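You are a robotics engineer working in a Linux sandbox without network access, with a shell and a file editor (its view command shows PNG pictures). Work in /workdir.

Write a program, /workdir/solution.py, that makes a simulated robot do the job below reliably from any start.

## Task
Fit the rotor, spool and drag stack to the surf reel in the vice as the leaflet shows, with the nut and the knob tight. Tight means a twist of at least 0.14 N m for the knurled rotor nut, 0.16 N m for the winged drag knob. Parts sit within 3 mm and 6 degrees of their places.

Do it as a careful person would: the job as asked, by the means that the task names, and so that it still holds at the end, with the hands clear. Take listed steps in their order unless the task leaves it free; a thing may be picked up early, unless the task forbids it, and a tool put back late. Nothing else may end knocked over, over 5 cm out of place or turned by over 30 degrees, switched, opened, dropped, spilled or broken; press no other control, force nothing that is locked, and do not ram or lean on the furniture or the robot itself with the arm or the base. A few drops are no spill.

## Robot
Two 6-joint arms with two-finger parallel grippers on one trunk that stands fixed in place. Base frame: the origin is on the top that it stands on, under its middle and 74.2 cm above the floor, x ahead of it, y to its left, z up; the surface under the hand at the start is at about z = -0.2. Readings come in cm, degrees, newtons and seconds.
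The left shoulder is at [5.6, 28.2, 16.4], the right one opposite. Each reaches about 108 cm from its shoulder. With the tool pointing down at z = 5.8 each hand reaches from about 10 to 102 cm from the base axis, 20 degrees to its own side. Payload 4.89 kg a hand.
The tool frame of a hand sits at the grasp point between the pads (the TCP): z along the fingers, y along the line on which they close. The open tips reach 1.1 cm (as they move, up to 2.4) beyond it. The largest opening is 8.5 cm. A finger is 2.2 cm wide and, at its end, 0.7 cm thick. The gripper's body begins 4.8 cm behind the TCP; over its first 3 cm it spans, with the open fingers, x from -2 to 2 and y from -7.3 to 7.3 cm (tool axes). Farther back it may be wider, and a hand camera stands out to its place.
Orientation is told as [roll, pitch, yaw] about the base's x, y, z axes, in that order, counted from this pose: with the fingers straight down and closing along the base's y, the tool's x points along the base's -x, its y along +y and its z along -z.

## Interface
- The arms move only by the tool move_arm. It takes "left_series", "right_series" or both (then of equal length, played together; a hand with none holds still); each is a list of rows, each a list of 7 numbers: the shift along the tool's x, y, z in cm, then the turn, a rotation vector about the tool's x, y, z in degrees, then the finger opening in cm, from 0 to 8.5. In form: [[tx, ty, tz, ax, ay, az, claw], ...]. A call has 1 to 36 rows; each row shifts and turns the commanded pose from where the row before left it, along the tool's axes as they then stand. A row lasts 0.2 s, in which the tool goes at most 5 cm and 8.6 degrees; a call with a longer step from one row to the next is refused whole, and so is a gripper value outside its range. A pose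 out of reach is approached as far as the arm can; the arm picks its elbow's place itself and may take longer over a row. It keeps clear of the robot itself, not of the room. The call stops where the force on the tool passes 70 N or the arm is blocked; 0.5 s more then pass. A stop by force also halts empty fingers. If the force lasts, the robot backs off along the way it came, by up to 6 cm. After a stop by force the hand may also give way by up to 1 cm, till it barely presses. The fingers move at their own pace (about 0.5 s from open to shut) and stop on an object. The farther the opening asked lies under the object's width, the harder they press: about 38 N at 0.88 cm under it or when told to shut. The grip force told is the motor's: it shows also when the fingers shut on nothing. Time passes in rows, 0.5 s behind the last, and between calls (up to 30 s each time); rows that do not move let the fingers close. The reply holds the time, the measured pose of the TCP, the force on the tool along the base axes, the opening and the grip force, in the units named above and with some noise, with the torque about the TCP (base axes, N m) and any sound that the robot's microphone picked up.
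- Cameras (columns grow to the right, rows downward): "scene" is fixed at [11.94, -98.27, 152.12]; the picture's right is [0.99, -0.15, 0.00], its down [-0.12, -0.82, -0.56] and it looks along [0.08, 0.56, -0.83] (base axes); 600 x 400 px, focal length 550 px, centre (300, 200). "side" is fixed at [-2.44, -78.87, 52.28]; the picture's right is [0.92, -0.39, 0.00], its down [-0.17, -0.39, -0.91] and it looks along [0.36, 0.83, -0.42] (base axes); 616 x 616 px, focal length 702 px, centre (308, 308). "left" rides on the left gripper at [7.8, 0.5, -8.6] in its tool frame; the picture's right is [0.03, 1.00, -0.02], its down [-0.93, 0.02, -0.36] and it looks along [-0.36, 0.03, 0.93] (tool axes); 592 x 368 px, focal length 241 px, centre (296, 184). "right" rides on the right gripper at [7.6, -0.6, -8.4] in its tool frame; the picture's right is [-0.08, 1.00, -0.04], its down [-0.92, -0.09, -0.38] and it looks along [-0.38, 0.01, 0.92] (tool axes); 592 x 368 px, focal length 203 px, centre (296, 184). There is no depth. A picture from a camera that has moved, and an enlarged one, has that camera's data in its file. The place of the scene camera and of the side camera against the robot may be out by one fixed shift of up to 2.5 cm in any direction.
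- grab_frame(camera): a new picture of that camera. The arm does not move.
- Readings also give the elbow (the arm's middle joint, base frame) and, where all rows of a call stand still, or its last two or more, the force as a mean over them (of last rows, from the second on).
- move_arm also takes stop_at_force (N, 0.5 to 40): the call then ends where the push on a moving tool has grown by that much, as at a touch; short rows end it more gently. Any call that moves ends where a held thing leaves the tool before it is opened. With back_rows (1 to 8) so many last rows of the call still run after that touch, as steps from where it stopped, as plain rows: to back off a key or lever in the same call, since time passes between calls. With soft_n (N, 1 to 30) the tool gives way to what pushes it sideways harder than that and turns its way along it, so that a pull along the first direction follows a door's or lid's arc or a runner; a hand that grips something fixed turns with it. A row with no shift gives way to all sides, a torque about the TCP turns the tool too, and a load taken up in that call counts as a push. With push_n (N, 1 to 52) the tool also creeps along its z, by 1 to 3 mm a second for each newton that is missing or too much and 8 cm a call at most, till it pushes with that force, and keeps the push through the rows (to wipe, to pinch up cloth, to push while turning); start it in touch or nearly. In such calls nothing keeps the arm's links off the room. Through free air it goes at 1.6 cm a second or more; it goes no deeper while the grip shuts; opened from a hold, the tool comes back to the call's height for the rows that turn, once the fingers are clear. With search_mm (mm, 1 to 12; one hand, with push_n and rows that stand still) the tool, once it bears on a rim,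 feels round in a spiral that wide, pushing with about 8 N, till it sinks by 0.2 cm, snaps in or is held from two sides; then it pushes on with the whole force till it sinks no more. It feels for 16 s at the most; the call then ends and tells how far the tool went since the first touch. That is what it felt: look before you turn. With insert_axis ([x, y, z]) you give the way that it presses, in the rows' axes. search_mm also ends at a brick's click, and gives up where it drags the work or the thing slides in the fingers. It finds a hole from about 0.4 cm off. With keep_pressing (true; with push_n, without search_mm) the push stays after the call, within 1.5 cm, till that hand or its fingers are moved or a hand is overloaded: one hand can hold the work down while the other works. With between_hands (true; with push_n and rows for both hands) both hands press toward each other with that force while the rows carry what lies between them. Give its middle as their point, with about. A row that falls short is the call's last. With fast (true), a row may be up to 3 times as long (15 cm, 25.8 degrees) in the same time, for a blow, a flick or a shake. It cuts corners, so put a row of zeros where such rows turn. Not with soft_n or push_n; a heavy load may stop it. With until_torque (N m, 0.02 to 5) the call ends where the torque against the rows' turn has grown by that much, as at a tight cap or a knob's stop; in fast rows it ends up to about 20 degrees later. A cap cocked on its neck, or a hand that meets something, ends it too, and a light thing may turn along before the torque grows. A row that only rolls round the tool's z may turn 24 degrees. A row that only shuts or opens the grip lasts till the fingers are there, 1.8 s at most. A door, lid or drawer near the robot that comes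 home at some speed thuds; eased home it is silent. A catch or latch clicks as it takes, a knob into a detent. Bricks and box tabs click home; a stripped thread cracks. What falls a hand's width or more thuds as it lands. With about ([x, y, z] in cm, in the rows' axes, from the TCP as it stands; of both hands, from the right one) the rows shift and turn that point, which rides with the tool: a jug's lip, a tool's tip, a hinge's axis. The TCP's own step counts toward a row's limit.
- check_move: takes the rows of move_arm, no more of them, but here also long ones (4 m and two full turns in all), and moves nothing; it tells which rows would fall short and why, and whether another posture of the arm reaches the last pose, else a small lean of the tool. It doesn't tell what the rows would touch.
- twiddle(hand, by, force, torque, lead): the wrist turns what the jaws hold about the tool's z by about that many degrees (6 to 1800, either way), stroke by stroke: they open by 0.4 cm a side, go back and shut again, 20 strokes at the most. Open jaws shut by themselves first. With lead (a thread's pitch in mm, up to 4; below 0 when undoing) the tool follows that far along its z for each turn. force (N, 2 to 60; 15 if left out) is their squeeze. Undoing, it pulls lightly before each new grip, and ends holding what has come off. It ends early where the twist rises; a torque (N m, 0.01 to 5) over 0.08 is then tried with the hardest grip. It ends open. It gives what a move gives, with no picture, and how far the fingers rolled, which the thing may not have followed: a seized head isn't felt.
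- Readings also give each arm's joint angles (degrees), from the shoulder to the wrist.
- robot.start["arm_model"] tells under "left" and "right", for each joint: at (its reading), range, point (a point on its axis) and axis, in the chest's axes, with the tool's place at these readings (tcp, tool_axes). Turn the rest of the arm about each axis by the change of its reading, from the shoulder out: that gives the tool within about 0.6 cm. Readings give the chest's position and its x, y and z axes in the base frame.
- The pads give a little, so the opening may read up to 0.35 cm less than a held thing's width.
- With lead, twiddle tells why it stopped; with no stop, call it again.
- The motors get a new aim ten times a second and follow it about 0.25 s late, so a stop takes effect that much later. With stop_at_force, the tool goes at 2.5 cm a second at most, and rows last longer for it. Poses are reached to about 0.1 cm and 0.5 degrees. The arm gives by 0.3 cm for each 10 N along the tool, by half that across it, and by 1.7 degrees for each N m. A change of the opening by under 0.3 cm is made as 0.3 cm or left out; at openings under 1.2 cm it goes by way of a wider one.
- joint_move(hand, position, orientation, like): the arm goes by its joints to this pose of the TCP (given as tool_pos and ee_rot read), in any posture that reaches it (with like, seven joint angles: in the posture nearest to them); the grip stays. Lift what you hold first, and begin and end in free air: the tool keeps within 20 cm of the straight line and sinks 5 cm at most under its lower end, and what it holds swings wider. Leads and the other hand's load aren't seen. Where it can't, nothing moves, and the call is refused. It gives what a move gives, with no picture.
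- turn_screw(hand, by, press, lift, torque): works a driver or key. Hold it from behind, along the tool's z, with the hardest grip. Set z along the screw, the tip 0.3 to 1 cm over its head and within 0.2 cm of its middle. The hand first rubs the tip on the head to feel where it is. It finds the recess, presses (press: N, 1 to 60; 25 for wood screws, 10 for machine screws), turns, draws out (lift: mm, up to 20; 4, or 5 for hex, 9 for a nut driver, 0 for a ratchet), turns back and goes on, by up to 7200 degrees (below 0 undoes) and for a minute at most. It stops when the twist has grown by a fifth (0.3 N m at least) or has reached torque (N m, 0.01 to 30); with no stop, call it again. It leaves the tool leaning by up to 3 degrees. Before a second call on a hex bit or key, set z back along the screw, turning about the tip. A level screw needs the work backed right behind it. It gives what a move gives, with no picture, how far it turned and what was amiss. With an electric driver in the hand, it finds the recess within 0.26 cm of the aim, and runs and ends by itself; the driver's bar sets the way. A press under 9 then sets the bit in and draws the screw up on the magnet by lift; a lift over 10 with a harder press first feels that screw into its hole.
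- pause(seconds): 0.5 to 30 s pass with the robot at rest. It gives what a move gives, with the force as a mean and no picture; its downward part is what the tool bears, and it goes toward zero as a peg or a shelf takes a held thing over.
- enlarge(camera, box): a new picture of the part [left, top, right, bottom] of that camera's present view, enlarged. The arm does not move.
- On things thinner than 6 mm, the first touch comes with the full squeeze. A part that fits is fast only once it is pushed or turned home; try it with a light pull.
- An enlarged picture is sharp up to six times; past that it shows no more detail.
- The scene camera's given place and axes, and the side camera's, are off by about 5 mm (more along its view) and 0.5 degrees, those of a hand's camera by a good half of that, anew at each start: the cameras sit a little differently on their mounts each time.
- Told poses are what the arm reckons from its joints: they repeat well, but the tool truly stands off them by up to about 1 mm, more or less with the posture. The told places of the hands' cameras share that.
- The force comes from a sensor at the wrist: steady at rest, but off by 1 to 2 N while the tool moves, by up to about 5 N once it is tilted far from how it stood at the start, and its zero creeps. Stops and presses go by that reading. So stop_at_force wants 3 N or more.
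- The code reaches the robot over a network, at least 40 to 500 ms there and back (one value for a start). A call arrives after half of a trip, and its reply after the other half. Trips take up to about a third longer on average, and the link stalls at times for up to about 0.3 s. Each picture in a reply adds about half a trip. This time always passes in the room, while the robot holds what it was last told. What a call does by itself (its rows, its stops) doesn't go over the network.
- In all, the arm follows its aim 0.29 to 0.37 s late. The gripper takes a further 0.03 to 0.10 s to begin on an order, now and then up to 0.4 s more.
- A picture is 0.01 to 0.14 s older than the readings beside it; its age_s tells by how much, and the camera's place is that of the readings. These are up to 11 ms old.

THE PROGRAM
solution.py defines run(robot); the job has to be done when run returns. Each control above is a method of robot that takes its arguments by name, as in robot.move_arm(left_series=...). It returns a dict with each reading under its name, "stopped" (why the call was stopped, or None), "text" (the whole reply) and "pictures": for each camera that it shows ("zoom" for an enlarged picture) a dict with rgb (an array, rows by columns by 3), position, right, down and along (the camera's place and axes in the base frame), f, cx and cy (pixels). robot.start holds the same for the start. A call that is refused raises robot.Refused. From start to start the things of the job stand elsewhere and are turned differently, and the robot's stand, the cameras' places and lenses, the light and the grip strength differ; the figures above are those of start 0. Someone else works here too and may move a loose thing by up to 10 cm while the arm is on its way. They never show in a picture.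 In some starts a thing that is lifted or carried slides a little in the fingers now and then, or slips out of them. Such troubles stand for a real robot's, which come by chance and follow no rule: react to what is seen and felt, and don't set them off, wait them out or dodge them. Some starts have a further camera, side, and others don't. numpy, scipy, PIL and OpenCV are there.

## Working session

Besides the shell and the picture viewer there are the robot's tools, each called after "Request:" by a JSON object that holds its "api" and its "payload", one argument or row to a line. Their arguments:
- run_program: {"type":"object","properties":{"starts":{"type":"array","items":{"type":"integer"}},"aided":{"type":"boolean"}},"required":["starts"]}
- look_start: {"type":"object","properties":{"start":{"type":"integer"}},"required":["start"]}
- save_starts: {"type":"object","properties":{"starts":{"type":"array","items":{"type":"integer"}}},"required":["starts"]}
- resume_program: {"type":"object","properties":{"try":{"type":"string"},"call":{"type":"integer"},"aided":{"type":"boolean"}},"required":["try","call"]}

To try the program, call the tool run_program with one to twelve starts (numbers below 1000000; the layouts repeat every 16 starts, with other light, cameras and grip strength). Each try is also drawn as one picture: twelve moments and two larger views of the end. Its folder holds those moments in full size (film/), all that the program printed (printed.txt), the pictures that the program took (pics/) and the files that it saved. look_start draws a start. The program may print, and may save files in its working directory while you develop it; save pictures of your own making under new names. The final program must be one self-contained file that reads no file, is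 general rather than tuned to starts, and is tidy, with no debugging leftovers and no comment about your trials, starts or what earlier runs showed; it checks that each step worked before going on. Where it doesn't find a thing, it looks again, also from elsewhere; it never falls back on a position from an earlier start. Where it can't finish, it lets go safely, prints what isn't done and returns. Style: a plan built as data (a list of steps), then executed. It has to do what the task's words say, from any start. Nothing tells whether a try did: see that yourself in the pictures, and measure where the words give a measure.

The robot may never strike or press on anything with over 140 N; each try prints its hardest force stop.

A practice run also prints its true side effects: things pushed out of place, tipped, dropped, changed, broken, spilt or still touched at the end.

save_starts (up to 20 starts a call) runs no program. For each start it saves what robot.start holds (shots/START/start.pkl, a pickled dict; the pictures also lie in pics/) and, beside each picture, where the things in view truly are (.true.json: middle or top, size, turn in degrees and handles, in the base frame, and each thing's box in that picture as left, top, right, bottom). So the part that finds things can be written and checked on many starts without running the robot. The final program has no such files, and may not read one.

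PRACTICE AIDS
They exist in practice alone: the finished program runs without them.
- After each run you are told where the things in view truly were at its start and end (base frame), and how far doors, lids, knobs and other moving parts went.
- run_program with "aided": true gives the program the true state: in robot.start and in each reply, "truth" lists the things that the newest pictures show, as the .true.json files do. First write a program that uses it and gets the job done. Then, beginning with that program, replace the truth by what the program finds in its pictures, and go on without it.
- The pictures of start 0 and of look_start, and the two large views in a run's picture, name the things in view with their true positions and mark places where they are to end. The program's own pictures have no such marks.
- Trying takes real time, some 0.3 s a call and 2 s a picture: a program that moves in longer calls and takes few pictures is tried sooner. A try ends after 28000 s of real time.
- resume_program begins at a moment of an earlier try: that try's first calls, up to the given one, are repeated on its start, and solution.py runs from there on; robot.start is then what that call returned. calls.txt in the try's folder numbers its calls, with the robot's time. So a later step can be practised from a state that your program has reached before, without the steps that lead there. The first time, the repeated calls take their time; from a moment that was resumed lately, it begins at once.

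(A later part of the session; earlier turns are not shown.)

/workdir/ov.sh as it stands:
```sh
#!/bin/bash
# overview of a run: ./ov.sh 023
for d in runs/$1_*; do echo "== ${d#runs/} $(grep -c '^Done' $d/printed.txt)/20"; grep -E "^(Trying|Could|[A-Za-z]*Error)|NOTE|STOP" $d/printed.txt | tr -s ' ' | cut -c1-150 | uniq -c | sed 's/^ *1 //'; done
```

Request:
{"api": "run_program", "payload": {
  "starts": [98,100,102,106,107,108,126,111,112,115,117,120],
  "aided": true
}}

```text
start 98: the program ran to its end; ended at 1188 s after 646 calls; force stops 0; side effects: none; picture: runs/034_start98/film.png
truly, at the start (base frame, cm): pinion bearing middle [25.8, -5.8, 1.0], turned 103.0 degrees; roller clutch middle [24.9, 9.6, 0.6], turned 35.0 degrees; clutch hood middle [29.1, -25.6, 1.5], turned 103.0 degrees; surf reel rotor middle [40.7, -8.0, 3.5], turned -22.0 degrees; click wheel middle [21.7, 4.0, 0.2], turned 96.0 degrees; surf reel spool middle [7.9, -24.7, 2.0], turned -102.0 degrees; carbon drag disc middle [32.7, 16.5, 1.5], turned 96.0 degrees; steel drag disc middle [39.4, 23.4, 1.5], turned 93.0 degrees; carbon drag disc middle [32.4, 23.2, 1.5], turned -100.0 degrees; bronze drag disc middle [32.1, 29.9, 1.5], turned -94.0 degrees; carbon drag disc middle [39.7, 16.7, 1.5], turned 88.0 degrees; pressure plate middle [39.2, 30.1, 1.7], turned 109.0 degrees; knurled rotor nut middle [13.1, -7.1, 0.5], turned 125.0 degrees; winged drag knob middle [31.7, 44.0, 0.9], turned 141.0 degrees; leaflet middle [57.2, 9.9, 13.1], turned -90.0 degrees; white parts board middle [32.5, -16.5, 0.6], turned -96.0 degrees
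truly, at the end (base frame, cm): pinion bearing middle [26.5, 4.2, 8.8], turned 106.0 degrees; roller clutch middle [26.6, 4.2, 10.0], turned 38.0 degrees; clutch hood middle [26.6, 4.2, 9.7], turned 92.0 degrees; surf reel rotor middle [27.4, 4.3, 12.0], turned -87.0 degrees; click wheel middle [26.5, 4.2, 13.0], turned -7.0 degrees; surf reel spool middle [26.6, 4.2, 13.4], turned -45.0 degrees; carbon drag disc middle [26.6, 4.3, 14.2], turned 144.0 degrees; steel drag disc middle [26.5, 4.3, 14.0], turned 52.0 degrees; carbon drag disc middle [26.6, 4.3, 14.5], turned -77.0 degrees; bronze drag disc middle [26.5, 4.3, 14.3], turned -106.0 degrees; carbon drag disc middle [26.6, 4.2, 13.9], turned 135.0 degrees; pressure plate middle [26.6, 4.2, 14.8], turned 112.0 degrees; knurled rotor nut middle [26.6, 4.3, 11.9], turned -110.0 degrees; winged drag knob middle [26.6, 4.3, 16.4], turned 145.0 degrees

start 100: the program ran to its end; ended at 1362 s after 760 calls; force stops 1, the hardest at 70 N; side effects: none; picture: runs/034_start100/film.png
truly, at the start (base frame, cm): pinion bearing middle [25.7, -15.7, 0.7], turned 153.0 degrees; roller clutch middle [15.1, -2.7, 0.3], turned -168.0 degrees; clutch hood middle [47.2, -26.9, 0.4], turned 70.0 degrees; surf reel rotor middle [43.7, -15.7, 2.7], turned -74.0 degrees; click wheel middle [45.3, 0.2, -0.1], turned 178.0 degrees; surf reel spool middle [30.3, -33.8, 2.4], turned 97.0 degrees; carbon drag disc middle [24.0, 14.6, 1.1], turned 74.0 degrees; steel drag disc middle [24.4, 27.9, 1.1], turned 81.0 degrees; carbon drag disc middle [31.2, 21.1, 1.1], turned -91.0 degrees; bronze drag disc middle [24.2, 21.3, 1.1], turned -93.0 degrees; carbon drag disc middle [31.0, 14.3, 1.1],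 turned 85.0 degrees; pressure plate middle [31.4, 27.9, 1.4], turned -82.0 degrees; knurled rotor nut middle [44.8, 5.8, 0.2], turned -128.0 degrees; winged drag knob middle [21.9, 0.7, 0.6], turned 31.0 degrees; leaflet middle [59.6, 2.8, 12.7], turned -92.0 degrees
truly, at the end (base frame, cm): pinion bearing middle [29.7, -5.2, 8.5], turned -174.0 degrees; roller clutch middle [29.7, -5.2, 9.6], turned -175.0 degrees; clutch hood middle [29.7, -5.2, 9.4], turned 75.0 degrees; surf reel rotor middle [30.5, -5.3, 11.7], turned -91.0 degrees; click wheel middle [29.7, -5.2, 12.7], turned -172.0 degrees; surf reel spool middle [29.7, -5.2, 13.1], turned -140.0 degrees; carbon drag disc middle [29.7, -5.2, 13.5], turned 58.0 degrees; steel drag disc middle [29.7, -5.2, 13.7], turned 48.0 degrees; carbon drag disc middle [29.7, -5.2, 13.8], turned -113.0 degrees; bronze drag disc middle [29.7, -5.3, 14.0], turned 86.0 degrees; carbon drag disc middle [29.7, -5.2, 14.1], turned -159.0 degrees; pressure plate middle [29.7, -5.2, 14.5], turned 137.0 degrees; knurled rotor nut middle [29.7, -5.2, 11.6], turned 80.0 degrees; winged drag knob middle [29.7, -5.2, 16.0], turned 63.0 degrees

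start 102: the program ran to its end; ended at 1170 s after 546 calls; force stops 0; side effects: none; picture: runs/034_start102/film.png
truly, at the start (base frame, cm): pinion bearing middle [26.6, -20.2, 0.6], turned -73.0 degrees; roller clutch middle [15.0, -27.5, -0.2], turned 71.0 degrees; clutch hood middle [24.3, -2.1, 0.0], turned -133.0 degrees; surf reel rotor middle [39.8, -13.4, 2.8], turned 110.0 degrees; click wheel middle [35.4, 7.9, -0.6], turned 60.0 degrees; surf reel spool middle [48.1, -23.3, 1.7], turned 41.0 degrees; carbon drag disc middle [24.3, 13.2, 0.7], turned -103.0 degrees; steel drag disc middle [30.6, 20.6, 0.7], turned -66.0 degrees; carbon drag disc middle [23.6, 20.0, 0.7], turned -83.0 degrees; bronze drag disc middle [31.2, 14.0, 0.7], turned -87.0 degrees; carbon drag disc middle [23.0, 26.6, 0.7], turned -73.0 degrees; pressure plate middle [30.0, 27.3, 0.9], turned 112.0 degrees; knurled rotor nut middle [25.1, 33.0, -0.3], turned 167.0 degrees; winged drag knob middle [8.9, 20.3, 0.2], turned -143.0 degrees; leaflet middle [57.3, 7.2, 12.3], turned -83.0 degrees; white parts board middle [35.9, -25.6, -0.2], turned -73.0 degrees
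truly, at the end (base frame, cm): pinion bearing middle [29.0, -2.3, 8.0], turned 151.0 degrees; roller clutch middle [29.0, -2.3, 9.2], turned 93.0 degrees; clutch hood middle [29.0, -2.3, 9.0], turned -44.0 degrees; surf reel rotor middle [29.8, -2.2, 11.2], turned -81.0 degrees; surf reel spool middle [29.0, -2.3, 12.7], turned -8.0 degrees; carbon drag disc middle [29.0, -2.4, 13.1], turned -97.0 degrees; steel drag disc middle [29.0, -2.4, 13.3], turned -145.0 degrees; carbon drag disc middle [28.9, -2.3, 13.4], turned -136.0 degrees; bronze drag disc middle [29.0, -2.3, 13.6], turned -91.0 degrees; carbon drag disc middle [29.0, -2.4, 13.7], turned -22.0 degrees; pressure plate middle [28.9, -2.3, 14.1], turned -27.0 degrees; knurled rotor nut middle [29.0, -2.3, 11.1], turned 25.0 degrees; winged drag knob middle [30.0, -1.7, 16.4], turned -145.0 degrees

start 106: the program ran to its end; ended at 1007 s after 545 calls; force stops 1, the hardest at 94 N; side effects: none; picture: runs/034_start106/film.png
truly, at the start (base frame, cm): pinion bearing middle [23.1, -12.7, 0.3], turned 178.0 degrees; roller clutch middle [21.9, 0.6, -0.1], turned 17.0 degrees; clutch hood middle [6.6, -14.6, 0.0], turned -29.0 degrees; surf reel rotor middle [9.6, 13.0, 2.0], turned -131.0 degrees; click wheel middle [35.6, 12.9, -0.5], turned -83.0 degrees; surf reel spool middle [41.8, -20.4, 2.1], turned 96.0 degrees; carbon drag disc middle [26.5, 35.7, 0.8], turned 107.0 degrees; steel drag disc middle [28.5, 22.5, 0.8], turned 80.0 degrees; carbon drag disc middle [35.5, 23.5, 0.8], turned 93.0 degrees; bronze drag disc middle [27.5, 29.1, 0.8], turned -76.0 degrees; carbon drag disc middle [34.5, 30.1, 0.8], turned 121.0 degrees; pressure plate middle [33.5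, 36.8, 1.0], turned 89.0 degrees; knurled rotor nut middle [14.9, 1.3, -0.2], turned 109.0 degrees; winged drag knob middle [11.7, 24.0, 0.2], turned -92.0 degrees; leaflet middle [56.9, 9.3, 12.3], turned -85.0 degrees
truly, at the end (base frame, cm): pinion bearing middle [27.1, 4.9, 8.1], turned -172.0 degrees; roller clutch middle [27.0, 5.0, 9.3], turned 53.0 degrees; clutch hood middle [27.0, 5.0, 9.0], turned -27.0 degrees; surf reel rotor middle [27.8, 5.0, 11.3], turned -86.0 degrees; click wheel middle [27.1, 4.9, 12.3], turned -65.0 degrees; surf reel spool middle [27.1, 4.9, 12.7], turned 131.0 degrees; carbon drag disc middle [27.0, 5.0, 13.2], turned -90.0 degrees; steel drag disc middle [28.0, 22.8, 1.5], turned 63.0 degrees; carbon drag disc middle [35.4, 22.1, 0.0], turned 4.0 degrees; bronze drag disc middle [26.2, 30.0, 0.8], turned -78.0 degrees; carbon drag disc middle [33.1, 30.8, 0.8], turned 118.0 degrees; pressure plate middle [32.5, 37.5, 1.0], turned 85.0 degrees; knurled rotor nut middle [27.1, 4.9, 11.2], turned -76.0 degrees; winged drag knob middle [11.7, 24.0, 0.2], turned -92.0 degrees

start 107: the program ran to its end; ended at 1227 s after 651 calls; force stops 0; side effects: none; picture: runs/034_start107/film.png
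truly, at the start (base frame, cm): pinion bearing middle [28.0, -7.7, 0.4], turned -38.0 degrees; roller clutch middle [30.3, -36.4, 0.0], turned -83.0 degrees; clutch hood middle [11.5, -9.2, 0.2], turned -93.0 degrees; surf reel rotor middle [19.3, 0.3, 2.1], turned -28.0 degrees; click wheel middle [7.8, -1.8, -0.4], turned -102.0 degrees; surf reel spool middle [37.6, -28.0, 2.2], turned 74.0 degrees; carbon drag disc middle [32.4, 12.2, 0.9], turned 85.0 degrees; steel drag disc middle [32.2, 25.7, 0.9], turned 88.0 degrees; carbon drag disc middle [32.3, 19.0, 0.9], turned -105.0 degrees; bronze drag disc middle [39.3, 19.1, 0.9], turned 88.0 degrees; carbon drag disc middle [39.4, 12.4, 0.9], turned 96.0 degrees; pressure plate middle [39.2, 25.8, 1.1], turned 78.0 degrees; knurled rotor nut middle [18.6, 18.4, -0.1], turned 167.0 degrees; winged drag knob middle [43.1, 35.1, 0.4], turned -39.0 degrees; leaflet middle [56.7, -6.2, 12.5], turned -94.0 degrees; white parts board middle [32.6, 19.0, 0.2], turned -89.0 degrees
truly, at the end (base frame, cm): clutch hood middle [29.5, -1.6, 9.2], turned -103.0 degrees; surf reel rotor middle [30.3, -1.6, 11.4], turned -91.0 degrees; click wheel middle [29.6, -1.7, 12.4], turned -44.0 degrees; surf reel spool middle [29.6, -1.6, 12.8], turned -35.0 degrees; carbon drag disc middle [29.6, -1.7, 13.9], turned 126.0 degrees; steel drag disc middle [29.6, -1.7, 13.4], turned 16.0 degrees; carbon drag disc middle [29.6, -1.6, 13.3], turned 124.0 degrees; bronze drag disc middle [29.6, -1.6, 13.7], turned 94.0 degrees; carbon drag disc middle [29.6, -1.7, 13.6], turned -132.0 degrees; pressure plate middle [29.6, -1.6, 14.3], turned 88.0 degrees; knurled rotor nut middle [29.6, -1.6, 11.3], turned 35.0 degrees; winged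 drag knob middle [29.6, -1.6, 15.8], turned -26.0 degrees

start 108: the program ran to its end; ended at 1373 s after 714 calls; force stops 0; side effects: none; picture: runs/034_start108/film.png
truly, at the start (base frame, cm): pinion bearing middle [15.9, -19.6, 1.0], turned 171.0 degrees; roller clutch middle [13.5, 7.2, 0.6], turned 173.0 degrees; clutch hood middle [27.2, -17.0, 1.5], turned 130.0 degrees; surf reel rotor middle [34.0, -12.0, 3.5], turned 26.0 degrees; click wheel middle [39.5, 35.3, 0.2], turned -113.0 degrees; surf reel spool middle [22.9, -12.5, 2.7], turned -179.0 degrees; carbon drag disc middle [36.9, 18.8, 1.4], turned -112.0 degrees; steel drag disc middle [35.9, 12.1, 1.4], turned -117.0 degrees; carbon drag disc middle [31.0, 26.5, 1.4], turned -116.0 degrees; bronze drag disc middle [30.0, 19.9, 1.4], turned 72.0 degrees; carbon drag disc middle [29.0, 13.2, 1.4], turned -118.0 degrees; pressure plate middle [38.0, 25.4, 1.7], turned 70.0 degrees; knurled rotor nut middle [23.8, 16.5, 1.3], turned 40.0 degrees; winged drag knob middle [5.6, 10.7, 0.9], turned 29.0 degrees; leaflet middle [56.5, 8.4, 13.0], turned -80.0 degrees; white parts board middle [30.4, 19.8, 0.7], turned -99.0 degrees
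truly, at the end (base frame, cm): pinion bearing middle [26.9, -0.2, 8.8], turned -107.0 degrees; roller clutch middle [26.9, -0.2, 10.0], turned 175.0 degrees; clutch hood middle [26.8, -0.1, 9.7], turned 138.0 degrees; surf reel rotor middle [27.6, 0.0, 12.0], turned -81.0 degrees; click wheel middle [26.9, -0.2, 13.0], turned -58.0 degrees; surf reel spool middle [26.8, -0.2, 13.4], turned -156.0 degrees; carbon drag disc middle [26.8, -0.2, 14.4], turned -134.0 degrees; steel drag disc middle [26.8, -0.2, 14.0], turned 165.0 degrees; carbon drag disc middle [26.9, -0.2, 14.1], turned -166.0 degrees; bronze drag disc middle [26.9, -0.2, 14.3], turned 89.0 degrees; carbon drag disc middle [26.8, -0.2, 13.8], turned -101.0 degrees; pressure plate middle [26.8, -0.2, 14.8], turned 92.0 degrees; knurled rotor nut middle [26.9, -0.2, 11.9], turned 160.0 degrees; winged drag knob middle [26.9, -0.2, 16.3], turned 43.0 degrees

start 126: the program ran to its end; ended at 1239 s after 682 calls; force stops 1, the hardest at 70 N; side effects: none; picture: runs/034_start126/film.png
truly, at the start (base frame, cm): pinion bearing middle [20.5, -10.2, 0.8], turned 25.0 degrees; roller clutch middle [12.9, -8.7, 0.4], turned 22.0 degrees; clutch hood middle [41.5, -14.5, 0.5], turned 12.0 degrees; surf reel rotor middle [2.9, -19.7, 2.5], turned -83.0 degrees; click wheel middle [29.1, 25.1, 0.8], turned 25.0 degrees; surf reel spool middle [40.3, -25.0, 2.4], turned 132.0 degrees; carbon drag disc middle [36.1, 14.8, 1.3], turned -71.0 degrees; steel drag disc middle [42.3, 22.2, 1.3], turned -74.0 degrees; carbon drag disc middle [35.4, 21.5, 1.3], turned -81.0 degrees; bronze drag disc middle [43.0, 15.5, 1.3], turned -93.0 degrees; carbon drag disc middle [34.7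, 28.2, 1.3], turned 99.0 degrees; pressure plate middle [41.8, 28.8, 1.5], turned -70.0 degrees; knurled rotor nut middle [16.4, 4.7, 0.3], turned 176.0 degrees; winged drag knob middle [23.6, 2.2, 0.7], turned 171.0 degrees; leaflet middle [57.4, 1.7, 12.8], turned -93.0 degrees; white parts board middle [35.7, 21.5, 0.6], turned -85.0 degrees
truly, at the end (base frame, cm): pinion bearing middle [27.3, -0.6, 8.6], turned 36.0 degrees; roller clutch middle [27.3, -0.6, 9.8], turned 29.0 degrees; clutch hood middle [27.3, -0.6, 9.5], turned -46.0 degrees; surf reel rotor middle [28.1, -0.6, 11.8], turned -94.0 degrees; click wheel middle [27.4, -0.6, 12.8], turned 5.0 degrees; surf reel spool middle [27.3, -0.6, 13.2], turned 174.0 degrees; carbon drag disc middle [27.4, -0.6, 13.9], turned 165.0 degrees; steel drag disc middle [27.4, -0.6, 13.8], turned -43.0 degrees; carbon drag disc middle [27.3, -0.6, 13.6], turned -85.0 degrees; bronze drag disc middle [27.4, -0.6, 14.1], turned -96.0 degrees; carbon drag disc middle [27.3, -0.6, 14.3], turned 123.0 degrees; pressure plate middle [27.3, -0.6, 14.6], turned 35.0 degrees; knurled rotor nut middle [27.3, -0.6, 11.7], turned -119.0 degrees; winged drag knob middle [27.3, -0.6, 16.2], turned 168.0 degrees

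start 111: the program ran to its end; ended at 1332 s after 652 calls; force stops 0; side effects: none; picture: runs/034_start111/film.png
truly, at the start (base frame, cm): pinion bearing middle [22.2, -7.1, 0.2], turned 62.0 degrees; roller clutch middle [43.8, -16.2, -0.2], turned -116.0 degrees; clutch hood middle [33.7, -26.0, 0.8], turned 34.0 degrees; surf reel rotor middle [25.5, -24.2, 2.7], turned 54.0 degrees; click wheel middle [18.0, -2.3, -0.6], turned 104.0 degrees; surf reel spool middle [10.3, -24.8, 1.2], turned 62.0 degrees; carbon drag disc middle [39.8, 13.5, 0.7], turned -86.0 degrees; steel drag disc middle [31.0, 17.7, 0.7], turned -78.0 degrees; carbon drag disc middle [37.6, 19.9, 0.7], turned -45.0 degrees; bronze drag disc middle [33.1, 11.4, 0.7], turned 131.0 degrees; carbon drag disc middle [29.0, 24.1, 0.7], turned 127.0 degrees; pressure plate middle [35.6, 26.2, 0.9], turned -84.0 degrees; knurled rotor nut middle [44.0, -9.8, -0.3], turned -39.0 degrees; winged drag knob middle [3.1, 22.8, 0.2], turned 123.0 degrees; leaflet middle [57.8, -5.8, 12.3], turned -94.0 degrees; white parts board middle [31.4, 17.8, 0.0], turned -72.0 degrees
truly, at the end (base frame, cm): pinion bearing middle [28.1, -0.6, 8.0], turned 51.0 degrees; roller clutch middle [28.1, -0.6, 9.2], turned -119.0 degrees; clutch hood middle [28.1, -0.7, 9.0], turned 46.0 degrees; surf reel rotor middle [28.8, -0.6, 11.2], turned -93.0 degrees; click wheel middle [28.1, -0.6, 12.2], turned 115.0 degrees; surf reel spool middle [28.1, -0.6, 12.6], turned 121.0 degrees; carbon drag disc middle [28.1, -0.6, 13.7], turned -103.0 degrees; steel drag disc middle [28.1, -0.7, 13.2], turned -8.0 degrees; carbon drag disc middle [28.1, -0.6, 13.4], turned -84.0 degrees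; bronze drag disc middle [28.1, -0.7, 13.5], turned 134.0 degrees; carbon drag disc middle [28.1, -0.7, 13.1], turned -157.0 degrees; pressure plate middle [28.1, -0.6, 14.1], turned 43.0 degrees; knurled rotor nut middle [28.1, -0.6, 11.1], turned -149.0 degrees; winged drag knob middle [28.1, -0.6, 15.6], turned 122.0 degrees

start 112: the program ran to its end; ended at 1394 s after 710 calls; force stops 0; side effects: none; picture: runs/034_start112/film.png
truly, at the start (base frame, cm): pinion bearing middle [23.6, -10.8, 0.8], turned -33.0 degrees; roller clutch middle [33.2, -3.6, 0.4], turned -152.0 degrees; clutch hood middle [37.7, -36.6, 0.5], turned -1.0 degrees; surf reel rotor middle [39.2, -17.2, 3.3], turned 160.0 degrees; click wheel middle [43.8, 10.5, 0.0], turned 13.0 degrees; surf reel spool middle [25.3, -20.1, 2.5], turned -43.0 degrees; carbon drag disc middle [29.8, 13.8, 1.3], turned -92.0 degrees; steel drag disc middle [28.2, 20.2, 1.3], turned 109.0 degrees; carbon drag disc middle [35.1, 21.8, 1.3], turned -87.0 degrees; bronze drag disc middle [26.7, 26.8, 1.3], turned 98.0 degrees; carbon drag disc middle [36.6, 15.3, 1.3], turned 118.0 degrees; pressure plate middle [33.6, 28.4, 1.5], turned -63.0 degrees; knurled rotor nut middle [26.6, -4.6, 0.3], turned 18.0 degrees; winged drag knob middle [36.9, 38.9, 0.7], turned -111.0 degrees; leaflet middle [60.1, 1.0, 12.8], turned -81.0 degrees; white parts board middle [28.6, 20.4, 0.5], turned -77.0 degrees
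truly, at the end (base frame, cm): pinion bearing middle [28.8, -0.4, 8.6], turned -48.0 degrees; roller clutch middle [28.8, -0.4, 9.8], turned -147.0 degrees; clutch hood middle [28.8, -0.4, 9.5], turned -140.0 degrees; surf reel rotor middle [29.6, -0.3, 11.8], turned -82.0 degrees; click wheel middle [28.8, -0.4, 12.8], turned 14.0 degrees; surf reel spool middle [28.8, -0.4, 13.2], turned 42.0 degrees; carbon drag disc middle [28.8, -0.4, 13.9], turned -160.0 degrees; steel drag disc middle [28.8, -0.4, 13.8], turned -154.0 degrees; carbon drag disc middle [28.8, -0.4, 14.2], turned -125.0 degrees; bronze drag disc middle [28.8, -0.4, 14.1], turned -149.0 degrees; carbon drag disc middle [28.8, -0.4, 13.6], turned 137.0 degrees; pressure plate middle [28.8, -0.4, 14.6], turned 23.0 degrees; knurled rotor nut middle [28.8, -0.4, 11.7], turned 12.0 degrees; winged drag knob middle [28.8, -0.4, 16.1], turned -108.0 degrees

start 115: the program ran to its end; ended at 1147 s after 679 calls; force stops 0; side effects: none; picture: runs/034_start115/film.png
truly, at the start (base frame, cm): pinion bearing middle [25.9, -11.1, 0.7], turned -91.0 degrees; roller clutch middle [40.3, -39.0, -0.1], turned -4.0 degrees; clutch hood middle [30.5, -35.4, 0.0], turned -11.0 degrees; surf reel rotor middle [15.0, -20.9, 2.0], turned 0.0 degrees; click wheel middle [47.9, 35.0, -0.5], turned 94.0 degrees; surf reel spool middle [18.8, -1.8, 1.2], turned 171.0 degrees; carbon drag disc middle [32.1, 14.3, 0.7], turned -72.0 degrees; steel drag disc middle [31.6, 20.8, 0.7], turned 86.0 degrees; carbon drag disc middle [38.5, 21.5, 0.7], turned -97.0 degrees; bronze drag disc middle [31.0, 27.6, 0.7], turned 82.0 degrees; carbon drag disc middle [39.2, 14.8, 0.7], turned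 99.0 degrees; pressure plate middle [38.0, 28.2, 1.0], turned 86.0 degrees; knurled rotor nut middle [15.9, 5.3, -0.2], turned -37.0 degrees; winged drag knob middle [57.3, 24.6, 0.2], turned -77.0 degrees; leaflet middle [60.6, -8.5, 12.3], turned -80.0 degrees; white parts board middle [33.1, -19.0, -0.1], turned -91.0 degrees
truly, at the end (base frame, cm): pinion bearing middle [31.8, -1.2, 8.1], turned -90.0 degrees; roller clutch middle [31.8, -1.2, 9.2], turned 3.0 degrees; clutch hood middle [31.8, -1.2, 9.0], turned -26.0 degrees; surf reel rotor middle [32.6, -1.2, 11.2], turned -88.0 degrees; click wheel middle [31.9, -1.2, 12.3], turned 59.0 degrees; surf reel spool middle [31.9, -1.2, 12.7], turned 109.0 degrees; carbon drag disc middle [31.9, -1.3, 13.4], turned 5.0 degrees; steel drag disc middle [31.9, -1.3, 13.3], turned 86.0 degrees; carbon drag disc middle [31.9, -1.2, 13.1], turned -82.0 degrees; bronze drag disc middle [31.9, -1.2, 13.6], turned 78.0 degrees; carbon drag disc middle [31.8, -1.2, 13.7], turned 34.0 degrees; pressure plate middle [31.8, -1.2, 14.1], turned -72.0 degrees; knurled rotor nut middle [31.8, -1.2, 11.2], turned -169.0 degrees; winged drag knob middle [31.8, -1.2, 15.6], turned -66.0 degrees

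start 117: the program ran to its end; ended at 961 s after 494 calls; force stops 0; side effects: none; picture: runs/034_start117/film.png
truly, at the start (base frame, cm): pinion bearing middle [22.6, 14.8, 1.3], turned -94.0 degrees; roller clutch middle [44.6, -9.4, 0.5], turned 143.0 degrees; clutch hood middle [38.8, -0.9, 1.5], turned 152.0 degrees; surf reel rotor middle [9.4, 20.8, 2.6], turned 60.0 degrees; click wheel middle [15.0, 30.9, 0.1], turned -125.0 degrees; surf reel spool middle [28.5, -1.5, 2.7], turned -120.0 degrees; carbon drag disc middle [39.0, 41.7, 1.4], turned -83.0 degrees; steel drag disc middle [37.6, 48.3, 1.4], turned 96.0 degrees; carbon drag disc middle [30.8, 46.9, 1.4], turned -79.0 degrees; bronze drag disc middle [32.0, 40.4, 1.4], turned -60.0 degrees; carbon drag disc middle [29.6, 53.5, 1.4], turned 92.0 degrees; pressure plate middle [36.4, 54.9, 1.6], turned 106.0 degrees; knurled rotor nut middle [28.9, 60.9, 0.4], turned 130.0 degrees; winged drag knob middle [21.7, 23.7, 0.9], turned 164.0 degrees; leaflet middle [54.2, 24.0, 13.0], turned -91.0 degrees; white parts board middle [29.4, 6.5, 0.5], turned -94.0 degrees
truly, at the end (base frame, cm): pinion bearing middle [27.8, 25.3, 8.7], turned -86.0 degrees; roller clutch middle [27.8, 25.3, 9.9], turned 141.0 degrees; clutch hood middle [27.9, 25.3, 9.7], turned 132.0 degrees; surf reel rotor middle [28.6, 25.3, 11.9], turned -90.0 degrees; click wheel middle [5.8, 32.5, 0.8], turned 76.0 degrees; surf reel spool middle [28.5, -1.5, 2.7], turned -120.0 degrees; carbon drag disc middle [39.0, 41.7, 1.4], turned -83.0 degrees; steel drag disc middle [37.6, 48.3, 1.4], turned 96.0 degrees; carbon drag disc middle [30.8, 46.9, 1.4], turned -79.0 degrees; bronze drag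 disc middle [32.0, 40.4, 1.4], turned -60.0 degrees; carbon drag disc middle [29.6, 53.5, 1.4], turned 92.0 degrees; pressure plate middle [36.4, 54.9, 1.6], turned 106.0 degrees; knurled rotor nut middle [27.8, 25.3, 11.8], turned -85.0 degrees; winged drag knob middle [21.7, 23.7, 0.9], turned 164.0 degrees

start 120: the program ran to its end; ended at 1214 s after 665 calls; force stops 0; side effects: none; picture: runs/034_start120/film.png
truly, at the start (base frame, cm): pinion bearing middle [33.7, -6.4, 0.8], turned 53.0 degrees; roller clutch middle [13.9, -0.7, 0.4], turned 101.0 degrees; clutch hood middle [39.0, -7.2, 1.4], turned -157.0 degrees; surf reel rotor middle [16.8, -19.3, 2.6], turned -152.0 degrees; click wheel middle [35.8, 7.4, 0.6], turned -15.0 degrees; surf reel spool middle [29.4, -26.8, 2.3], turned 14.0 degrees; carbon drag disc middle [30.2, 13.8, 1.3], turned -65.0 degrees; steel drag disc middle [29.5, 20.4, 1.3], turned -62.0 degrees; carbon drag disc middle [37.1, 14.5, 1.3], turned 103.0 degrees; bronze drag disc middle [36.6, 21.1, 1.3], turned -81.0 degrees; carbon drag disc middle [28.9, 27.2, 1.3], turned -90.0 degrees; pressure plate middle [35.8, 27.8, 1.5], turned -110.0 degrees; knurled rotor nut middle [24.2, 0.5, 0.3], turned -137.0 degrees; winged drag knob middle [22.3, 41.0, 0.8], turned -124.0 degrees; leaflet middle [60.3, 3.5, 12.9], turned -77.0 degrees; white parts board middle [39.2, -15.7, 0.4], turned -93.0 degrees
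truly, at the end (base frame, cm): pinion bearing middle [28.9, 0.8, 8.6], turned 7.0 degrees; roller clutch middle [28.9, 0.8, 9.8], turned 97.0 degrees; clutch hood middle [29.0, 0.8, 9.6], turned 134.0 degrees; surf reel rotor middle [29.7, 1.0, 11.8], turned -79.0 degrees; surf reel spool middle [29.0, 0.8, 13.3], turned 99.0 degrees; carbon drag disc middle [29.0, 0.8, 13.7], turned 40.0 degrees; steel drag disc middle [29.0, 0.8, 13.9], turned -95.0 degrees; carbon drag disc middle [29.0, 0.8, 14.3], turned 115.0 degrees; bronze drag disc middle [28.9, 0.8, 14.2], turned -50.0 degrees; carbon drag disc middle [28.9, 0.8, 14.0], turned -79.0 degrees; pressure plate middle [28.9, 0.8, 14.7], turned -132.0 degrees; knurled rotor nut middle [28.9, 0.8, 11.7], turned -147.0 degrees; winged drag knob middle [28.9, 0.8, 16.2], turned -117.0 degrees
```

```bash
cd /workdir; ./ov.sh 034; grep -h "^Looking" runs/034_*/printed.txt | sort | uniq -c
```

```text
== 034_start100 20/20
 NOTE 305 right hand out of reach, approached as far as the arm can: row 18 (row 18: joint 6 at its end (1 is at the shoulder); short by 0.3 cm and 3.
 STOP 495 stopped in row 2 (left hand): the force on the tool passed its limit a [24.2 21.18 3.83]
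Trying again: the fingers did not shut squarely on the bronze drag disc.
Trying again: the hand met something on its way to the pressure plate.
 STOP 602 stopped in row 4 (left hand): the held thing left the tool; the comman [20.6 -0.13 10.4 ]
 STOP 633 stopped in row 2 (right hand): it sank and bears again, or is held fro [29.6 -5.5 19.67]
 STOP 640 stopped in row 2 (right hand): it sank and bears again, or is held fro [29.55 -5.59 19.67]
 STOP 647 stopped in row 2 (right hand): it sank and bears again, or is held fro [29.53 -5.58 19.67]
== 034_start102 17/20
 STOP 327 stopped in row 2 (right hand): it sank and bears again, or is held fro [29.04 -2.26 14.58]
 STOP 431 stopped in row 2 (right hand): it sank and bears again, or is held fro [29.01 -2.42 17.21]
 STOP 456 stopped in row 2 (right hand): it sank and bears again, or is held fro [29.07 -2.34 17.16]
Trying again: the left arm has no clear way.
 STOP 543 stopped in row 5 (left hand): the held thing left the tool; the comman [29.13 -2.55 21.76]
Could not fit the winged drag knob: a part slipped out of the fingers.
== 034_start106 12/20
 STOP 326 stopped in row 2 (left hand): it sank and bears again, or is held from [26.94 5.01 14.63]
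Trying again: the fingers did not shut squarely on the carbon drag disc.
 STOP 407 stopped in row 2 (left hand): it sank and bears again, or is held from [26.95 5.22 17.45]
 STOP 421 stopped in row 1 (left hand): the force on the tool passed its limit a [27.82 22.86 3.34]
      2 Trying again: the fingers did not shut squarely on the steel drag disc.
Could not fit the steel drag disc: the steel drag disc is nowhere to be seen.
== 034_start107 20/20
== 034_start108 20/20
 STOP 400 stopped in row 2 (left hand): it sank and bears again, or is held from [26.9 -0.21 17.9 ]
 STOP 520 stopped in row 2 (left hand): it sank and bears again, or is held from [26.84 -0.17 17.9 ]
 STOP 531 stopped in row 12 (left hand): the arm was blocked (forearm on somethi [ 8.02 7.43 15.97]
Trying again: the left hand did not get there: stopped in row 12 (left hand): the arm was blocked (forearm on something outside); the commanded pose i
Trying again: the fingers did not shut squarely on the winged drag knob.
 STOP 562 stopped in row 12 (left hand): the arm was blocked (forearm on somethi [ 7.35 8.79 11.77]
Trying again: the left hand did not get there: stopped in row 12 (left hand): the arm was blocked (forearm on something outside); the commanded pose i
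 STOP 576 stopped in row 13 (left hand): the arm was blocked (forearm on somethi [ 8.45 8.15 13.09]
Trying again: the left hand did not get there: stopped in row 13 (left hand): the arm was blocked (forearm on something outside); the commanded pose i
== 034_start111 20/20
 STOP 440 stopped in row 2 (left hand): it sank and bears again, or is held from [28.04 -0.61 17.19]
== 034_start112 20/20
Trying again: the fingers met something beside the roller clutch.
 STOP 410 stopped in row 4 (left hand): the held thing left the tool; the comman [ 25.36 -20.07 10.66]
 STOP 463 stopped in row 2 (left hand): it sank and bears again, or is held from [28.8 -0.3 17.72]
== 034_start115 20/20
Trying again: the fingers did not shut squarely on the roller clutch.
 STOP 345 stopped in row 4 (left hand): the held thing left the tool; the comman [47.9 35.01 7.9 ]
 STOP 474 stopped in row 2 (left hand): it sank and bears again, or is held from [31.85 -1.29 17.22]
== 034_start117 9/20
 NOTE 342 heard: thud
 STOP 342 stopped in row 8 (left hand): the held thing left the tool; the comman [24.81 22.21 22.28]
 NOTE 411 left hand out of reach, approached as far as the arm can: row 15 (row 15: the arm would meet the robot's body; short by 1.0 cm and 7.0 degre
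Trying again: the left hand did not get there: it fell short.
 NOTE 420 left hand out of reach, approached as far as the arm can: row 13 (row 13: the arm would meet the robot's body; short by 0.4 cm and 0.0 degre
 NOTE 421 left hand out of reach, approached as far as the arm can: row 1 (row 1: the arm would meet the robot's body; short by 0.8 cm and 0.0 degrees
Trying again: the left hand did not get there: it fell short.
Trying again: neither hand can get at the click wheel.
 NOTE 438 left hand out of reach, approached as far as the arm can: row 12 (row 12: the arm would meet the robot's body; short by 0.4 cm and 0.0 degre
 NOTE 439 left hand out of reach, approached as far as the arm can: row 1 (row 1: the arm would meet the robot's body; short by 0.9 cm and 0.0 degrees
Trying again: the left hand did not get there: it fell short.
 NOTE 449 left hand out of reach, approached as far as the arm can: row 12 (row 12: the arm would meet the robot's body; short by 0.5 cm and 0.0 degre
 NOTE 450 left hand out of reach, approached as far as the arm can: row 1 (row 1: the arm would meet the robot's body; short by 1.1 cm and 0.0 degrees
Trying again: the left hand did not get there: it fell short.
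 NOTE 457 left hand out of reach, approached as far as the arm can: row 10 (row 10: the arm would meet the robot's body; short by 0.3 cm and 0.0 degre
 NOTE 458 left hand out of reach, approached as far as the arm can: row 1 (row 1: the arm would meet the robot's body; short by 1.3 cm and 0.0 degrees
Trying again: the left hand did not get there: it fell short.
 NOTE 468 left hand out of reach, approached as far as the arm can: row 10 (row 10: the arm would meet the robot's body; short by 0.4 cm and 0.0 degre
 NOTE 469 left hand out of reach, approached as far as the arm can: row 1 (row 1: the arm would meet the robot's body; short by 1.3 cm and 0.0 degrees
Trying again: the left hand did not get there: it fell short.
 NOTE 479 left hand out of reach, approached as far as the arm can: row 9 (row 9: the arm would meet the robot's body; short by 0.4 cm and 0.0 degrees
 NOTE 480 left hand out of reach, approached as far as the arm can: row 1 (row 1: the arm would meet the robot's body; short by 1.1 cm and 0.0 degrees
Trying again: the left hand did not get there: it fell short.
Trying again: neither hand can get at the click wheel.
Could not fit the click wheel: the click wheel could not be brought to the shaft.
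== 034_start120 20/20
Trying again: the fingers met something beside the pinion bearing.
 STOP 477 stopped in row 2 (left hand): it sank and bears again, or is held from [28.94 0.82 17.79]
== 034_start126 20/20
 STOP 488 stopped in row 2 (left hand): it sank and bears again, or is held from [27.28 -0.57 17.72]
== 034_start98 20/20
 STOP 467 stopped in row 2 (left hand): it sank and bears again, or is held from [26.45 4.23 17.97]
      4 Looking again: a part slipped out of the fingers.
      1 Looking again: the knurled rotor nut has been moved.
```

```bash
cd /workdir && cat pr.py mv.py | head -50; grep -n "" runs/034_start106/printed.txt | sed -n '/fit the surf reel spool/,$p' | cut -c1-230 | tr -s ' ' | head -60
```

```text
import sys,re,glob
# compact view of printed.txt: python pr.py RUN [from-word [to-word]]
f=(glob.glob(f'runs/{sys.argv[1]}/printed.txt')+glob.glob(f'runs/{sys.argv[1]}*/printed.txt'))[0]
T=open(f).read()
if len(sys.argv)>2: T=T[T.index(sys.argv[2]):]
if len(sys.argv)>3: T=T[:T.index(sys.argv[3])]
last=None
for l in T.split('\n'):
    l=re.sub(' +',' ',l).strip()
    if not l: continue
    m=re.match(r'\[(\d+) c(\d+) t\d+\] (\w+) ?(.*)',l)
    if not m: print('\n'+l[:170],end='');last=None;continue
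    i,c,tag,r=m.groups()
    if tag in('twist','stroke'):
        print((f' |{tag}@{c}' if last!=tag else '')+' '+re.search(r'M=(\S+)',r)[1]+'!'*('True' in r),end='')
    else:
        if tag!='released': r=r.split(' at [')[0]
        print(f' |{i}:{tag}@{c}',r.replace('support=','s').replace('colour=','c'),end='')
    last=tag
print()
from off import *
# python mv.py RUN a b : compact moves
L=pickle.load(open(glob.glob(f'runs/{sys.argv[1]}/log.pkl')[0],'rb'))
for m in L['moves']:
    if int(sys.argv[2])<=m[0]<=int(sys.argv[3]) and m[2] not in('enlarge','grab_frame'):
        T=m[5].split('\n');g=lambda k:[l.split(': ')[1] for l in T if l.startswith(m[1]+k)][0]
        print(m[0],m[1][0],m[2][:4],m[3] or '',place(m[4]),m[4][:3,2],'F',g('_force'),'M',g('_moment'),'w',g('_grip_w'),'J',g('_joint'),*[l[:150] for l in T if not l.startswith(('left_','right_','clock','chest','stops so','left joints','right joints'))])
92:Done: fit the surf reel spool.
93: [80 c368 t671] inspect support=0.87 colour=0.99 foot=1.68 at [35.34 23.48 0.77] tilt 0.4 yaw 0.4 TRUE [35.5, 23.5] 0.7 tilt 0 yaw 93.0
94: [81 c368 t671] grasp cost=0.01 side=left tilt=0.0 kind=Grip
95: [82 c374 t681] hover support=0.95 colour=0.99 d=[ 0.09 0.08 -0.02] at [35.43 23.56 0.75] tilt 0.6 yaw 0.4 TRUE [35.5, 23.5] 0.7 tilt 0 yaw 93.0
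96: [83 c376 t685] gripped w=0.15 F=[ 0.9 -0.5 19.3] g=36.1
97:Trying again: the fingers did not shut squarely on the carbon drag disc.
98: [84 c385 t700] inspect support=0.48 colour=0.22 foot=1.04 at [35.05 23.97 0.14] tilt 28.1 yaw 28.0 TRUE [35.8, 23.5] -0.8 tilt 90 yaw 51.0
99: [85 c389 t706] inspect support=0.95 colour=0.99 foot=1.69 at [25.81 36.15 0.78] tilt 0.4 yaw -6.8 TRUE [25.9, 36.2] 0.7 tilt 0 yaw 107.0
100: [86 c389 t706] grasp cost=0.46 side=left tilt=20.0 kind=Grip
101: [87 c395 t716] hover support=0.99 colour=0.99 d=[0.03 0.05 0.02] at [25.84 36.19 0.8 ] tilt 0.1 yaw -6.8 TRUE [25.9, 36.2] 0.7 tilt 0 yaw 107.0
102: [88 c397 t720] gripped w=3.23 F=[-1.1 0.6 0.4] g=42.3
103: [89 c402 t731] held support=0.95 colour=0.99 d=[-0.1 -0.09 -0.04] r=[ 1.02 -1.14 1.26] at [27.1 5.08 16.71] tilt 1.7 yaw 153.3 TRUE [27.1, 5.1] 16.6 tilt 2 yaw -88.0
104: [90 c406 t737] down hit=True foot=-0.29 F=[-0.3 -0.5 1.5]
105: STOP 407 stopped in row 2 (left hand): it sank and bears again, or is held from [26.95 5.22 17.45]
106: [91 c407 t742] searched foot=-0.29 F=[-0.5 0. 1.7] text=stopped in row 2 (left hand): it sank and bears again, or is held from two sides; the commanded pose is now the measured one
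107: [92 c410 t744] seated support=0.85 colour=0.94 at [26.96 4.95 13.12] tilt 0.6 yaw 154.0 TRUE [27.0, 5.0] 13.1 tilt 0 yaw -90.0
108:Done: fit the carbon drag disc.
109: [93 c414 t751] inspect support=0.97 colour=0.99 foot=1.81 at [27.83 22.91 0.9 ] tilt 4.6 yaw 26.0 TRUE [27.9, 22.9] 0.7 tilt 0 yaw 80.0
110: [94 c414 t751] grasp cost=0.01 side=left tilt=0.0 kind=Grip
111: [95 c419 t760] hover support=0.91 colour=0.99 d=[-0.01 0.09 -0.05] at [27.81 23. 0.85] tilt 0.5 yaw 26.0 TRUE [27.9, 22.9] 0.7 tilt 0 yaw 80.0
112: STOP 421 stopped in row 1 (left hand): the force on the tool passed its limit a [27.82 22.86 3.34]
113: [96 c421 t763] gripped w=1.6 F=[-1. 0.2 -0.5] g=0.7
114:Trying again: the fingers did not shut squarely on the steel drag disc.
115: [97 c430 t776] inspect support=0.93 colour=0.99 foot=1.74 at [27.8 22.89 0.83] tilt 3.0 yaw 13.5 TRUE [27.9, 22.9] 0.7 tilt 0 yaw 80.0
116: [98 c430 t776] grasp cost=0.01 side=left tilt=0.0 kind=Grip
117: [99 c433 t782] hover support=0.95 colour=0.99 d=[ 0.08 -0.01 -0.12] at [27.88 22.88 0.71] tilt 0.2 yaw 13.5 TRUE [27.9, 22.9] 0.7 tilt 0 yaw 80.0
118: [100 c435 t786] gripped w=0.15 F=[-1. 0.2 16.8] g=36.4
119:Trying again: the fingers did not shut squarely on the steel drag disc.
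120: [101 c444 t800] inspect support=0.5 colour=0.96 foot=1.73 at [27.42 23.31 0.82] tilt 36.3 yaw 6.7 TRUE [28.0, 22.8] -0.5 tilt 90 yaw 63.0
121: [102 c487 t861] inspect support=0.5 colour=0.85 foot=2.25 at [27.7 6.83 1.34] tilt 38.2 yaw 33.8 TRUE [28.0, 22.8] -0.5 tilt 90 yaw 63.0
122: [103 c493 t874] inspect support=0.42 colour=0.99 foot=1.78 at [24.78 11.17 0.88] tilt 29.6 yaw 1.6 TRUE [28.0, 22.8] -0.5 tilt 90 yaw 63.0
123: [104 c499 t883] inspect support=0.44 colour=0.99 foot=-0.7 at [28.79 -5.16 -1.6 ] tilt 69.5 yaw 12.0 TRUE [28.0, 22.8] -0.5 tilt 90 yaw 63.0
124: [105 c507 t897] inspect support=0.5 colour=0.82 foot=0.91 at [35.4 1.96 -0. ] tilt 7.7 yaw 0.8 TRUE [28.0, 22.8] -0.5 tilt 90 yaw 63.0
125: [106 c514 t920] inspect support=0.54 colour=0.9 foot=0.75 at [34.83 8.94 -0.15] tilt 26.9 yaw -2.0 TRUE [28.0, 22.8] -0.5 tilt 90 yaw 63.0
126: [107 c518 t928] inspect support=0.36 colour=0.87 foot=0.66 at [57.12 28.32 -0.24] tilt 54.8 yaw -53.5 TRUE [28.0, 22.8] -0.5 tilt 90 yaw 63.0
127: [108 c522 t938] inspect support=0.54 colour=0.87 foot=1.83 at [60.01 4.98 0.92] tilt 13.5 yaw 11.4 TRUE [28.0, 22.8] -0.5 tilt 90 yaw 63.0
128: [109 c526 t946] inspect support=0.48 colour=0.96 foot=1.2 at [26.89 23.37 0.29] tilt 45.6 yaw 3.5 TRUE [28.0, 22.8] -0.5 tilt 90 yaw 63.0
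129: [110 c533 t970] inspect support=0.18 colour=0.99 foot=0.62 at [ -9.36 -15.78 -0.29] tilt 38.8 yaw -8.2 TRUE [28.0, 22.8] -0.5 tilt 90 yaw 63.0
130: [111 c537 t981] inspect support=0.74 colour=0.39 foot=2.05 at [51.35 -6.96 1.14] tilt 5.7 yaw -5.6 TRUE [28.0, 22.8] -0.5 tilt 90 yaw 63.0
131: [112 c542 t999] inspect support=0.31 colour=0.87 foot=-0.17 at [60.54 29.22 -1.07] tilt 26.9 yaw 33.6 TRUE [28.0, 22.8] -0.5 tilt 90 yaw 63.0
132:Could not fit the steel drag disc: the steel drag disc is nowhere to be seen.
133:Not done: fit the steel drag disc; fit the carbon drag disc; fit the bronze drag disc; fit the carbon drag disc; fit the pressure plate; fit the winged drag knob; tighten the winged drag knob; take the hands away.
134:real 876 s, cpu 67 s
135: 
```

```bash
cd /workdir && python mv.py 034_start106 372 378; python mv.py 034_start106 418 423;  python mv.py 034_start106 432 436; grep -A12 "gauge" runs/034_start106/printed.txt | head -3 | cut -c1-200; python pr.py 034_start100 "fit the steel" "fit the pressure"; python mv.py 034_start100 492 497
```

```text
372 l move  [35.28 23.5   4.17] [ 0.  0. -1.] F [-1.4, -0.6, 0.0] M [0.09, -0.18, 0.01] w 4.24 J [9.6, -3.7, 0.0, 144.7, 141.0, 90.1, -120.2]
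373 l move  [35.34 23.38  4.16] [ 0.  0. -1.] F [-1.3, -0.4, -0.2] M [0.05, -0.17, 0.0] w 4.24 J [9.7, -3.6, 0.0, 144.5, 141.0, 90.1, -120.0]
375 l move {'stop_at_force': 4.5} [35.39 23.48  2.93] [ 0.  0. -1.] F [-1.0, -0.1, 0.3] M [0.02, -0.13, 0.03] w 4.24 J [9.6, -1.2, 0.0, 145.3, 144.1, 90.1, -119.7]
376 l move  [35.65 23.46  3.59] [ 0.01 -0.   -1.  ] F [0.9, -0.5, 19.3] M [0.03, -0.26, 0.0] w 0.15 J [9.4, -2.4, 0.0, 145.0, 143.3, 90.0, -119.8]
377 l move  [35.64 23.46  3.59] [ 0.01 -0.   -1.  ] F [-1.3, -0.7, 0.2] M [0.1, -0.19, 0.0] w 4.28 J [9.4, -2.4, 0.0, 145.0, 143.3, 90.0, -119.8]
378 l move  [35.37 23.54  5.87] [-0.  0. -1.] F [-1.3, 0.0, -0.8] M [-0.02, -0.19, 0.0] w 4.28 J [9.5, -6.5, 0.0, 143.3, 136.7, 90.0, -119.8]
418 l move  [27.82 22.91  4.28] [ 0.  0. -1.] F [-1.2, -0.2, -0.2] M [0.05, -0.18, 0.0] w 4.33 J [13.6, -14.4, 0.0, 152.3, 137.9, 89.9, -40.6]
420 l move {'stop_at_force': 4.5} [27.84 22.9   3.03] [ 0.  0. -1.] F [-1.3, 0.0, 0.6] M [-0.01, -0.21, 0.01] w 4.33 J [13.6, -11.6, 0.0, 153.4, 141.7, 90.0, -40.6]
421 l move  [27.82 22.86  3.34] [ 0.  0. -1.] F [-1.0, 0.2, -0.5] M [-0.04, -0.15, 0.01] w 1.6 J [13.8, -12.2, 0.0, 153.0, 140.7, 90.0, -40.1] stopped in row 1 (left hand): the force on the tool passed its limit at 94 N (the readings are from after the stop); the commanded pose is now the mea
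422 l move  [27.82 22.86  3.43] [ 0.  0. -1.] F [-1.4, 0.2, -0.1] M [-0.04, -0.19, 0.0] w 4.28 J [13.8, -12.4, 0.0, 153.0, 140.5, 90.1, -40.0]
423 l move  [27.86 22.91  7.9 ] [ 0.  0. -1.] F [-0.8, 0.2, -0.3] M [-0.02, -0.11, 0.01] w 4.28 J [13.7, -21.1, 0.0, 148.7, 127.6, 90.1, -40.1]
432 l move {'stop_at_force': 4.5} [27.79 22.89  4.24] [ 0. -0. -1.] F [-0.7, -0.4, 0.3] M [0.06, -0.1, 0.01] w 4.28 J [13.6, -14.5, 0.0, 152.5, 138.2, 89.9, -102.9]
434 l move {'stop_at_force': 4.5} [27.74 22.82  3.  ] [ 0. -0. -1.] F [-1.6, -0.1, 0.6] M [0.01, -0.22, 0.01] w 4.28 J [13.8, -11.6, 0.0, 153.6, 142.2, 89.9, -102.7]
435 l move  [27.94 22.79  3.47] [ 0.  0. -1.] F [-1.0, 0.2, 16.8] M [0.04, -0.13, -0.01] w 0.15 J [13.9, -12.2, 0.0, 152.7, 140.5, 90.1, -102.6]
436 l move  [27.94 22.79  3.47] [ 0.  0. -1.] F [-1.3, 0.0, -0.2] M [0.0, -0.17, 0.01] w 4.28 J [13.9, -12.3, 0.0, 152.7, 140.5, 90.1, -102.6]
  [0 c38 t50] gauge x=[ 0.04  0.21 -0.01  0.17 -0.11  0.12] good=1.0 at [27.03  4.94 15.67] tilt 0.0 yaw 0.0
  [1 c51 t77] gauge x=[-0.07 -0.08 -0.07 -0.32 -0.02  0.48] good=1.0 at [26.97  4.97 15.69] tilt 0.0 yaw 0.0
Done: measure the reel.

fit the steel drag disc. |106:inspect@462 s0.9 c0.99 foot=1.61 |107:grasp@462 cost=0.03 side=left tilt=0.0 kind=Grip |108:hover@468 s0.94 c0.99 d=[-0. 0.04 0.04] |109:gripped@470 w=3.27 F=[-0.9 0.5 0.1] g=34.5 |110:held@475 s0.84 c0.99 d=[ 0.02 -0.06 -0. ] r=[-0.12 -0.53 0.08] |111:down@479 hit=True foot=-0.55 F=[-0.5 0.3 1.3] |112:seated@482 s0.9 c0.92
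Done: fit the carbon drag disc. |113:inspect@487 s0.97 c0.99 foot=1.69 |114:grasp@487 cost=0.01 side=left tilt=0.0 kind=Grip |115:hover@493 s0.97 c0.99 d=[ 0.02 -0.05 -0.04]
STOP 495 stopped in row 2 (left hand): the force on the tool passed its limit a [24.2 21.18 3.83] |116:gripped@495 w=0.15 F=[-0.5 -0.1 -0.5] g=28.5
Trying again: the fingers did not shut squarely on the bronze drag disc. |117:inspect@504 s1.0 c0.99 foot=0.82 |118:grasp@504 cost=2.69 side=left tilt=30.0 kind=Pinch |119:hover@510 s1.0 c0.99 d=[ 0.01 -0.01 0.04] |120:gripped@514 w=3.19 F=[-0.3 -0.4 6.1] g=20.0 |121:held@519 s0.89 c0.99 d=[-0.02 -0.14 0.02] r=[2.49 0.39 3.07] |122:down@523 hit=False foot=-0.7 F=[0. 0.9 1.4] |123:down@524 foot=-0.75 F=[-0.5 0.8 1.6] |124:seated@527 s0.88 c0.99
Done: fit the bronze drag disc. |125:inspect@531 s0.92 c0.99 foot=1.62 |126:grasp@531 cost=0.01 side=left tilt=0.0 kind=Grip |127:hover@537 s0.95 c0.99 d=[-0.05 0. 0.03] |128:gripped@539 w=3.23 F=[-1.2 0.1 0.1] g=34.7 |129:held@544 s0.84 c0.99 d=[0.06 0.02 0.01] r=[-0.4 -0.6 0.04] |130:down@548 hit=True foot=-0.63 F=[-0.4 -0.1 1.5] |131:seated@551 s0.88 c0.91
Done: fit the carbon drag disc. |132:inspect@555 s0.82 c0.91 foot=0.44 |133:grasp@555 cost=4.12 side=left tilt=0.0 kind=Dab
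Trying again: the hand met something on its way to the pressure plate. |134:inspect@565 s1.0 c0.99 foot=1.7 |135:grasp@565 cost=0.01 side=left tilt=0.0 kind=Grip |136:hover@571 s0.96 c0.99 d=[-0.04 0.02 -0.11] |137:gripped@573 w=3.23 F=[-1.3 0.6 0.7] g=34.2 |138:held@578 s0.9 c0.99 d=[ 0.07 -0.02 0.03] r=[ 0.35 0.32 -0.05] |139:down@582 hit=True foot=-0.49 F=[-1.1 0.5 -0.6] |140:pressed@587 excess=-0.11 F=[-2.7 2. 7.2]
Done:
492 l move  [24.19 21.33  4.62] [-0.01 -0.   -1.  ] F [-1.2, 0.1, -0.1] M [-0.01, -0.14, -0.01] w 4.33 J [19.4, -18.4, 0.0, 153.7, 134.9, 89.9, 58.1]
494 l move {'stop_at_force': 4.5} [24.12 21.31  3.32] [ 0.  0. -1.] F [-0.5, 0.2, 0.6] M [-0.02, -0.06, 0.02] w 4.33 J [19.9, -15.5, 0.0, 155.1, 139.7, 90.3, 58.1]
495 l move  [24.2  21.18  3.83] [ 0.01 -0.01 -1.  ] F [-0.5, -0.1, -0.5] M [0.02, -0.06, 0.01] w 0.15 J [19.7, -16.8, 0.0, 154.8, 138.5, 89.8, 57.9] stopped in row 2 (left hand): the force on the tool passed its limit at 70 N (the readings are from after the stop); the commanded pose is now the mea
496 l move  [24.21 21.18  3.82] [ 0.01 -0.01 -1.  ] F [-0.2, 0.1, 0.1] M [-0.02, -0.02, -0.01] w 4.29 J [19.6, -16.8, 0.0, 154.9, 138.6, 89.8, 57.9]
497 l move  [24.22 21.2   6.81] [ 0.01 -0.01 -1.  ] F [-0.4, 0.1, 0.0] M [-0.01, -0.05, 0.0] w 4.29 J [19.6, -23.0, 0.0, 151.9, 129.5, 89.8, 57.9]
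```

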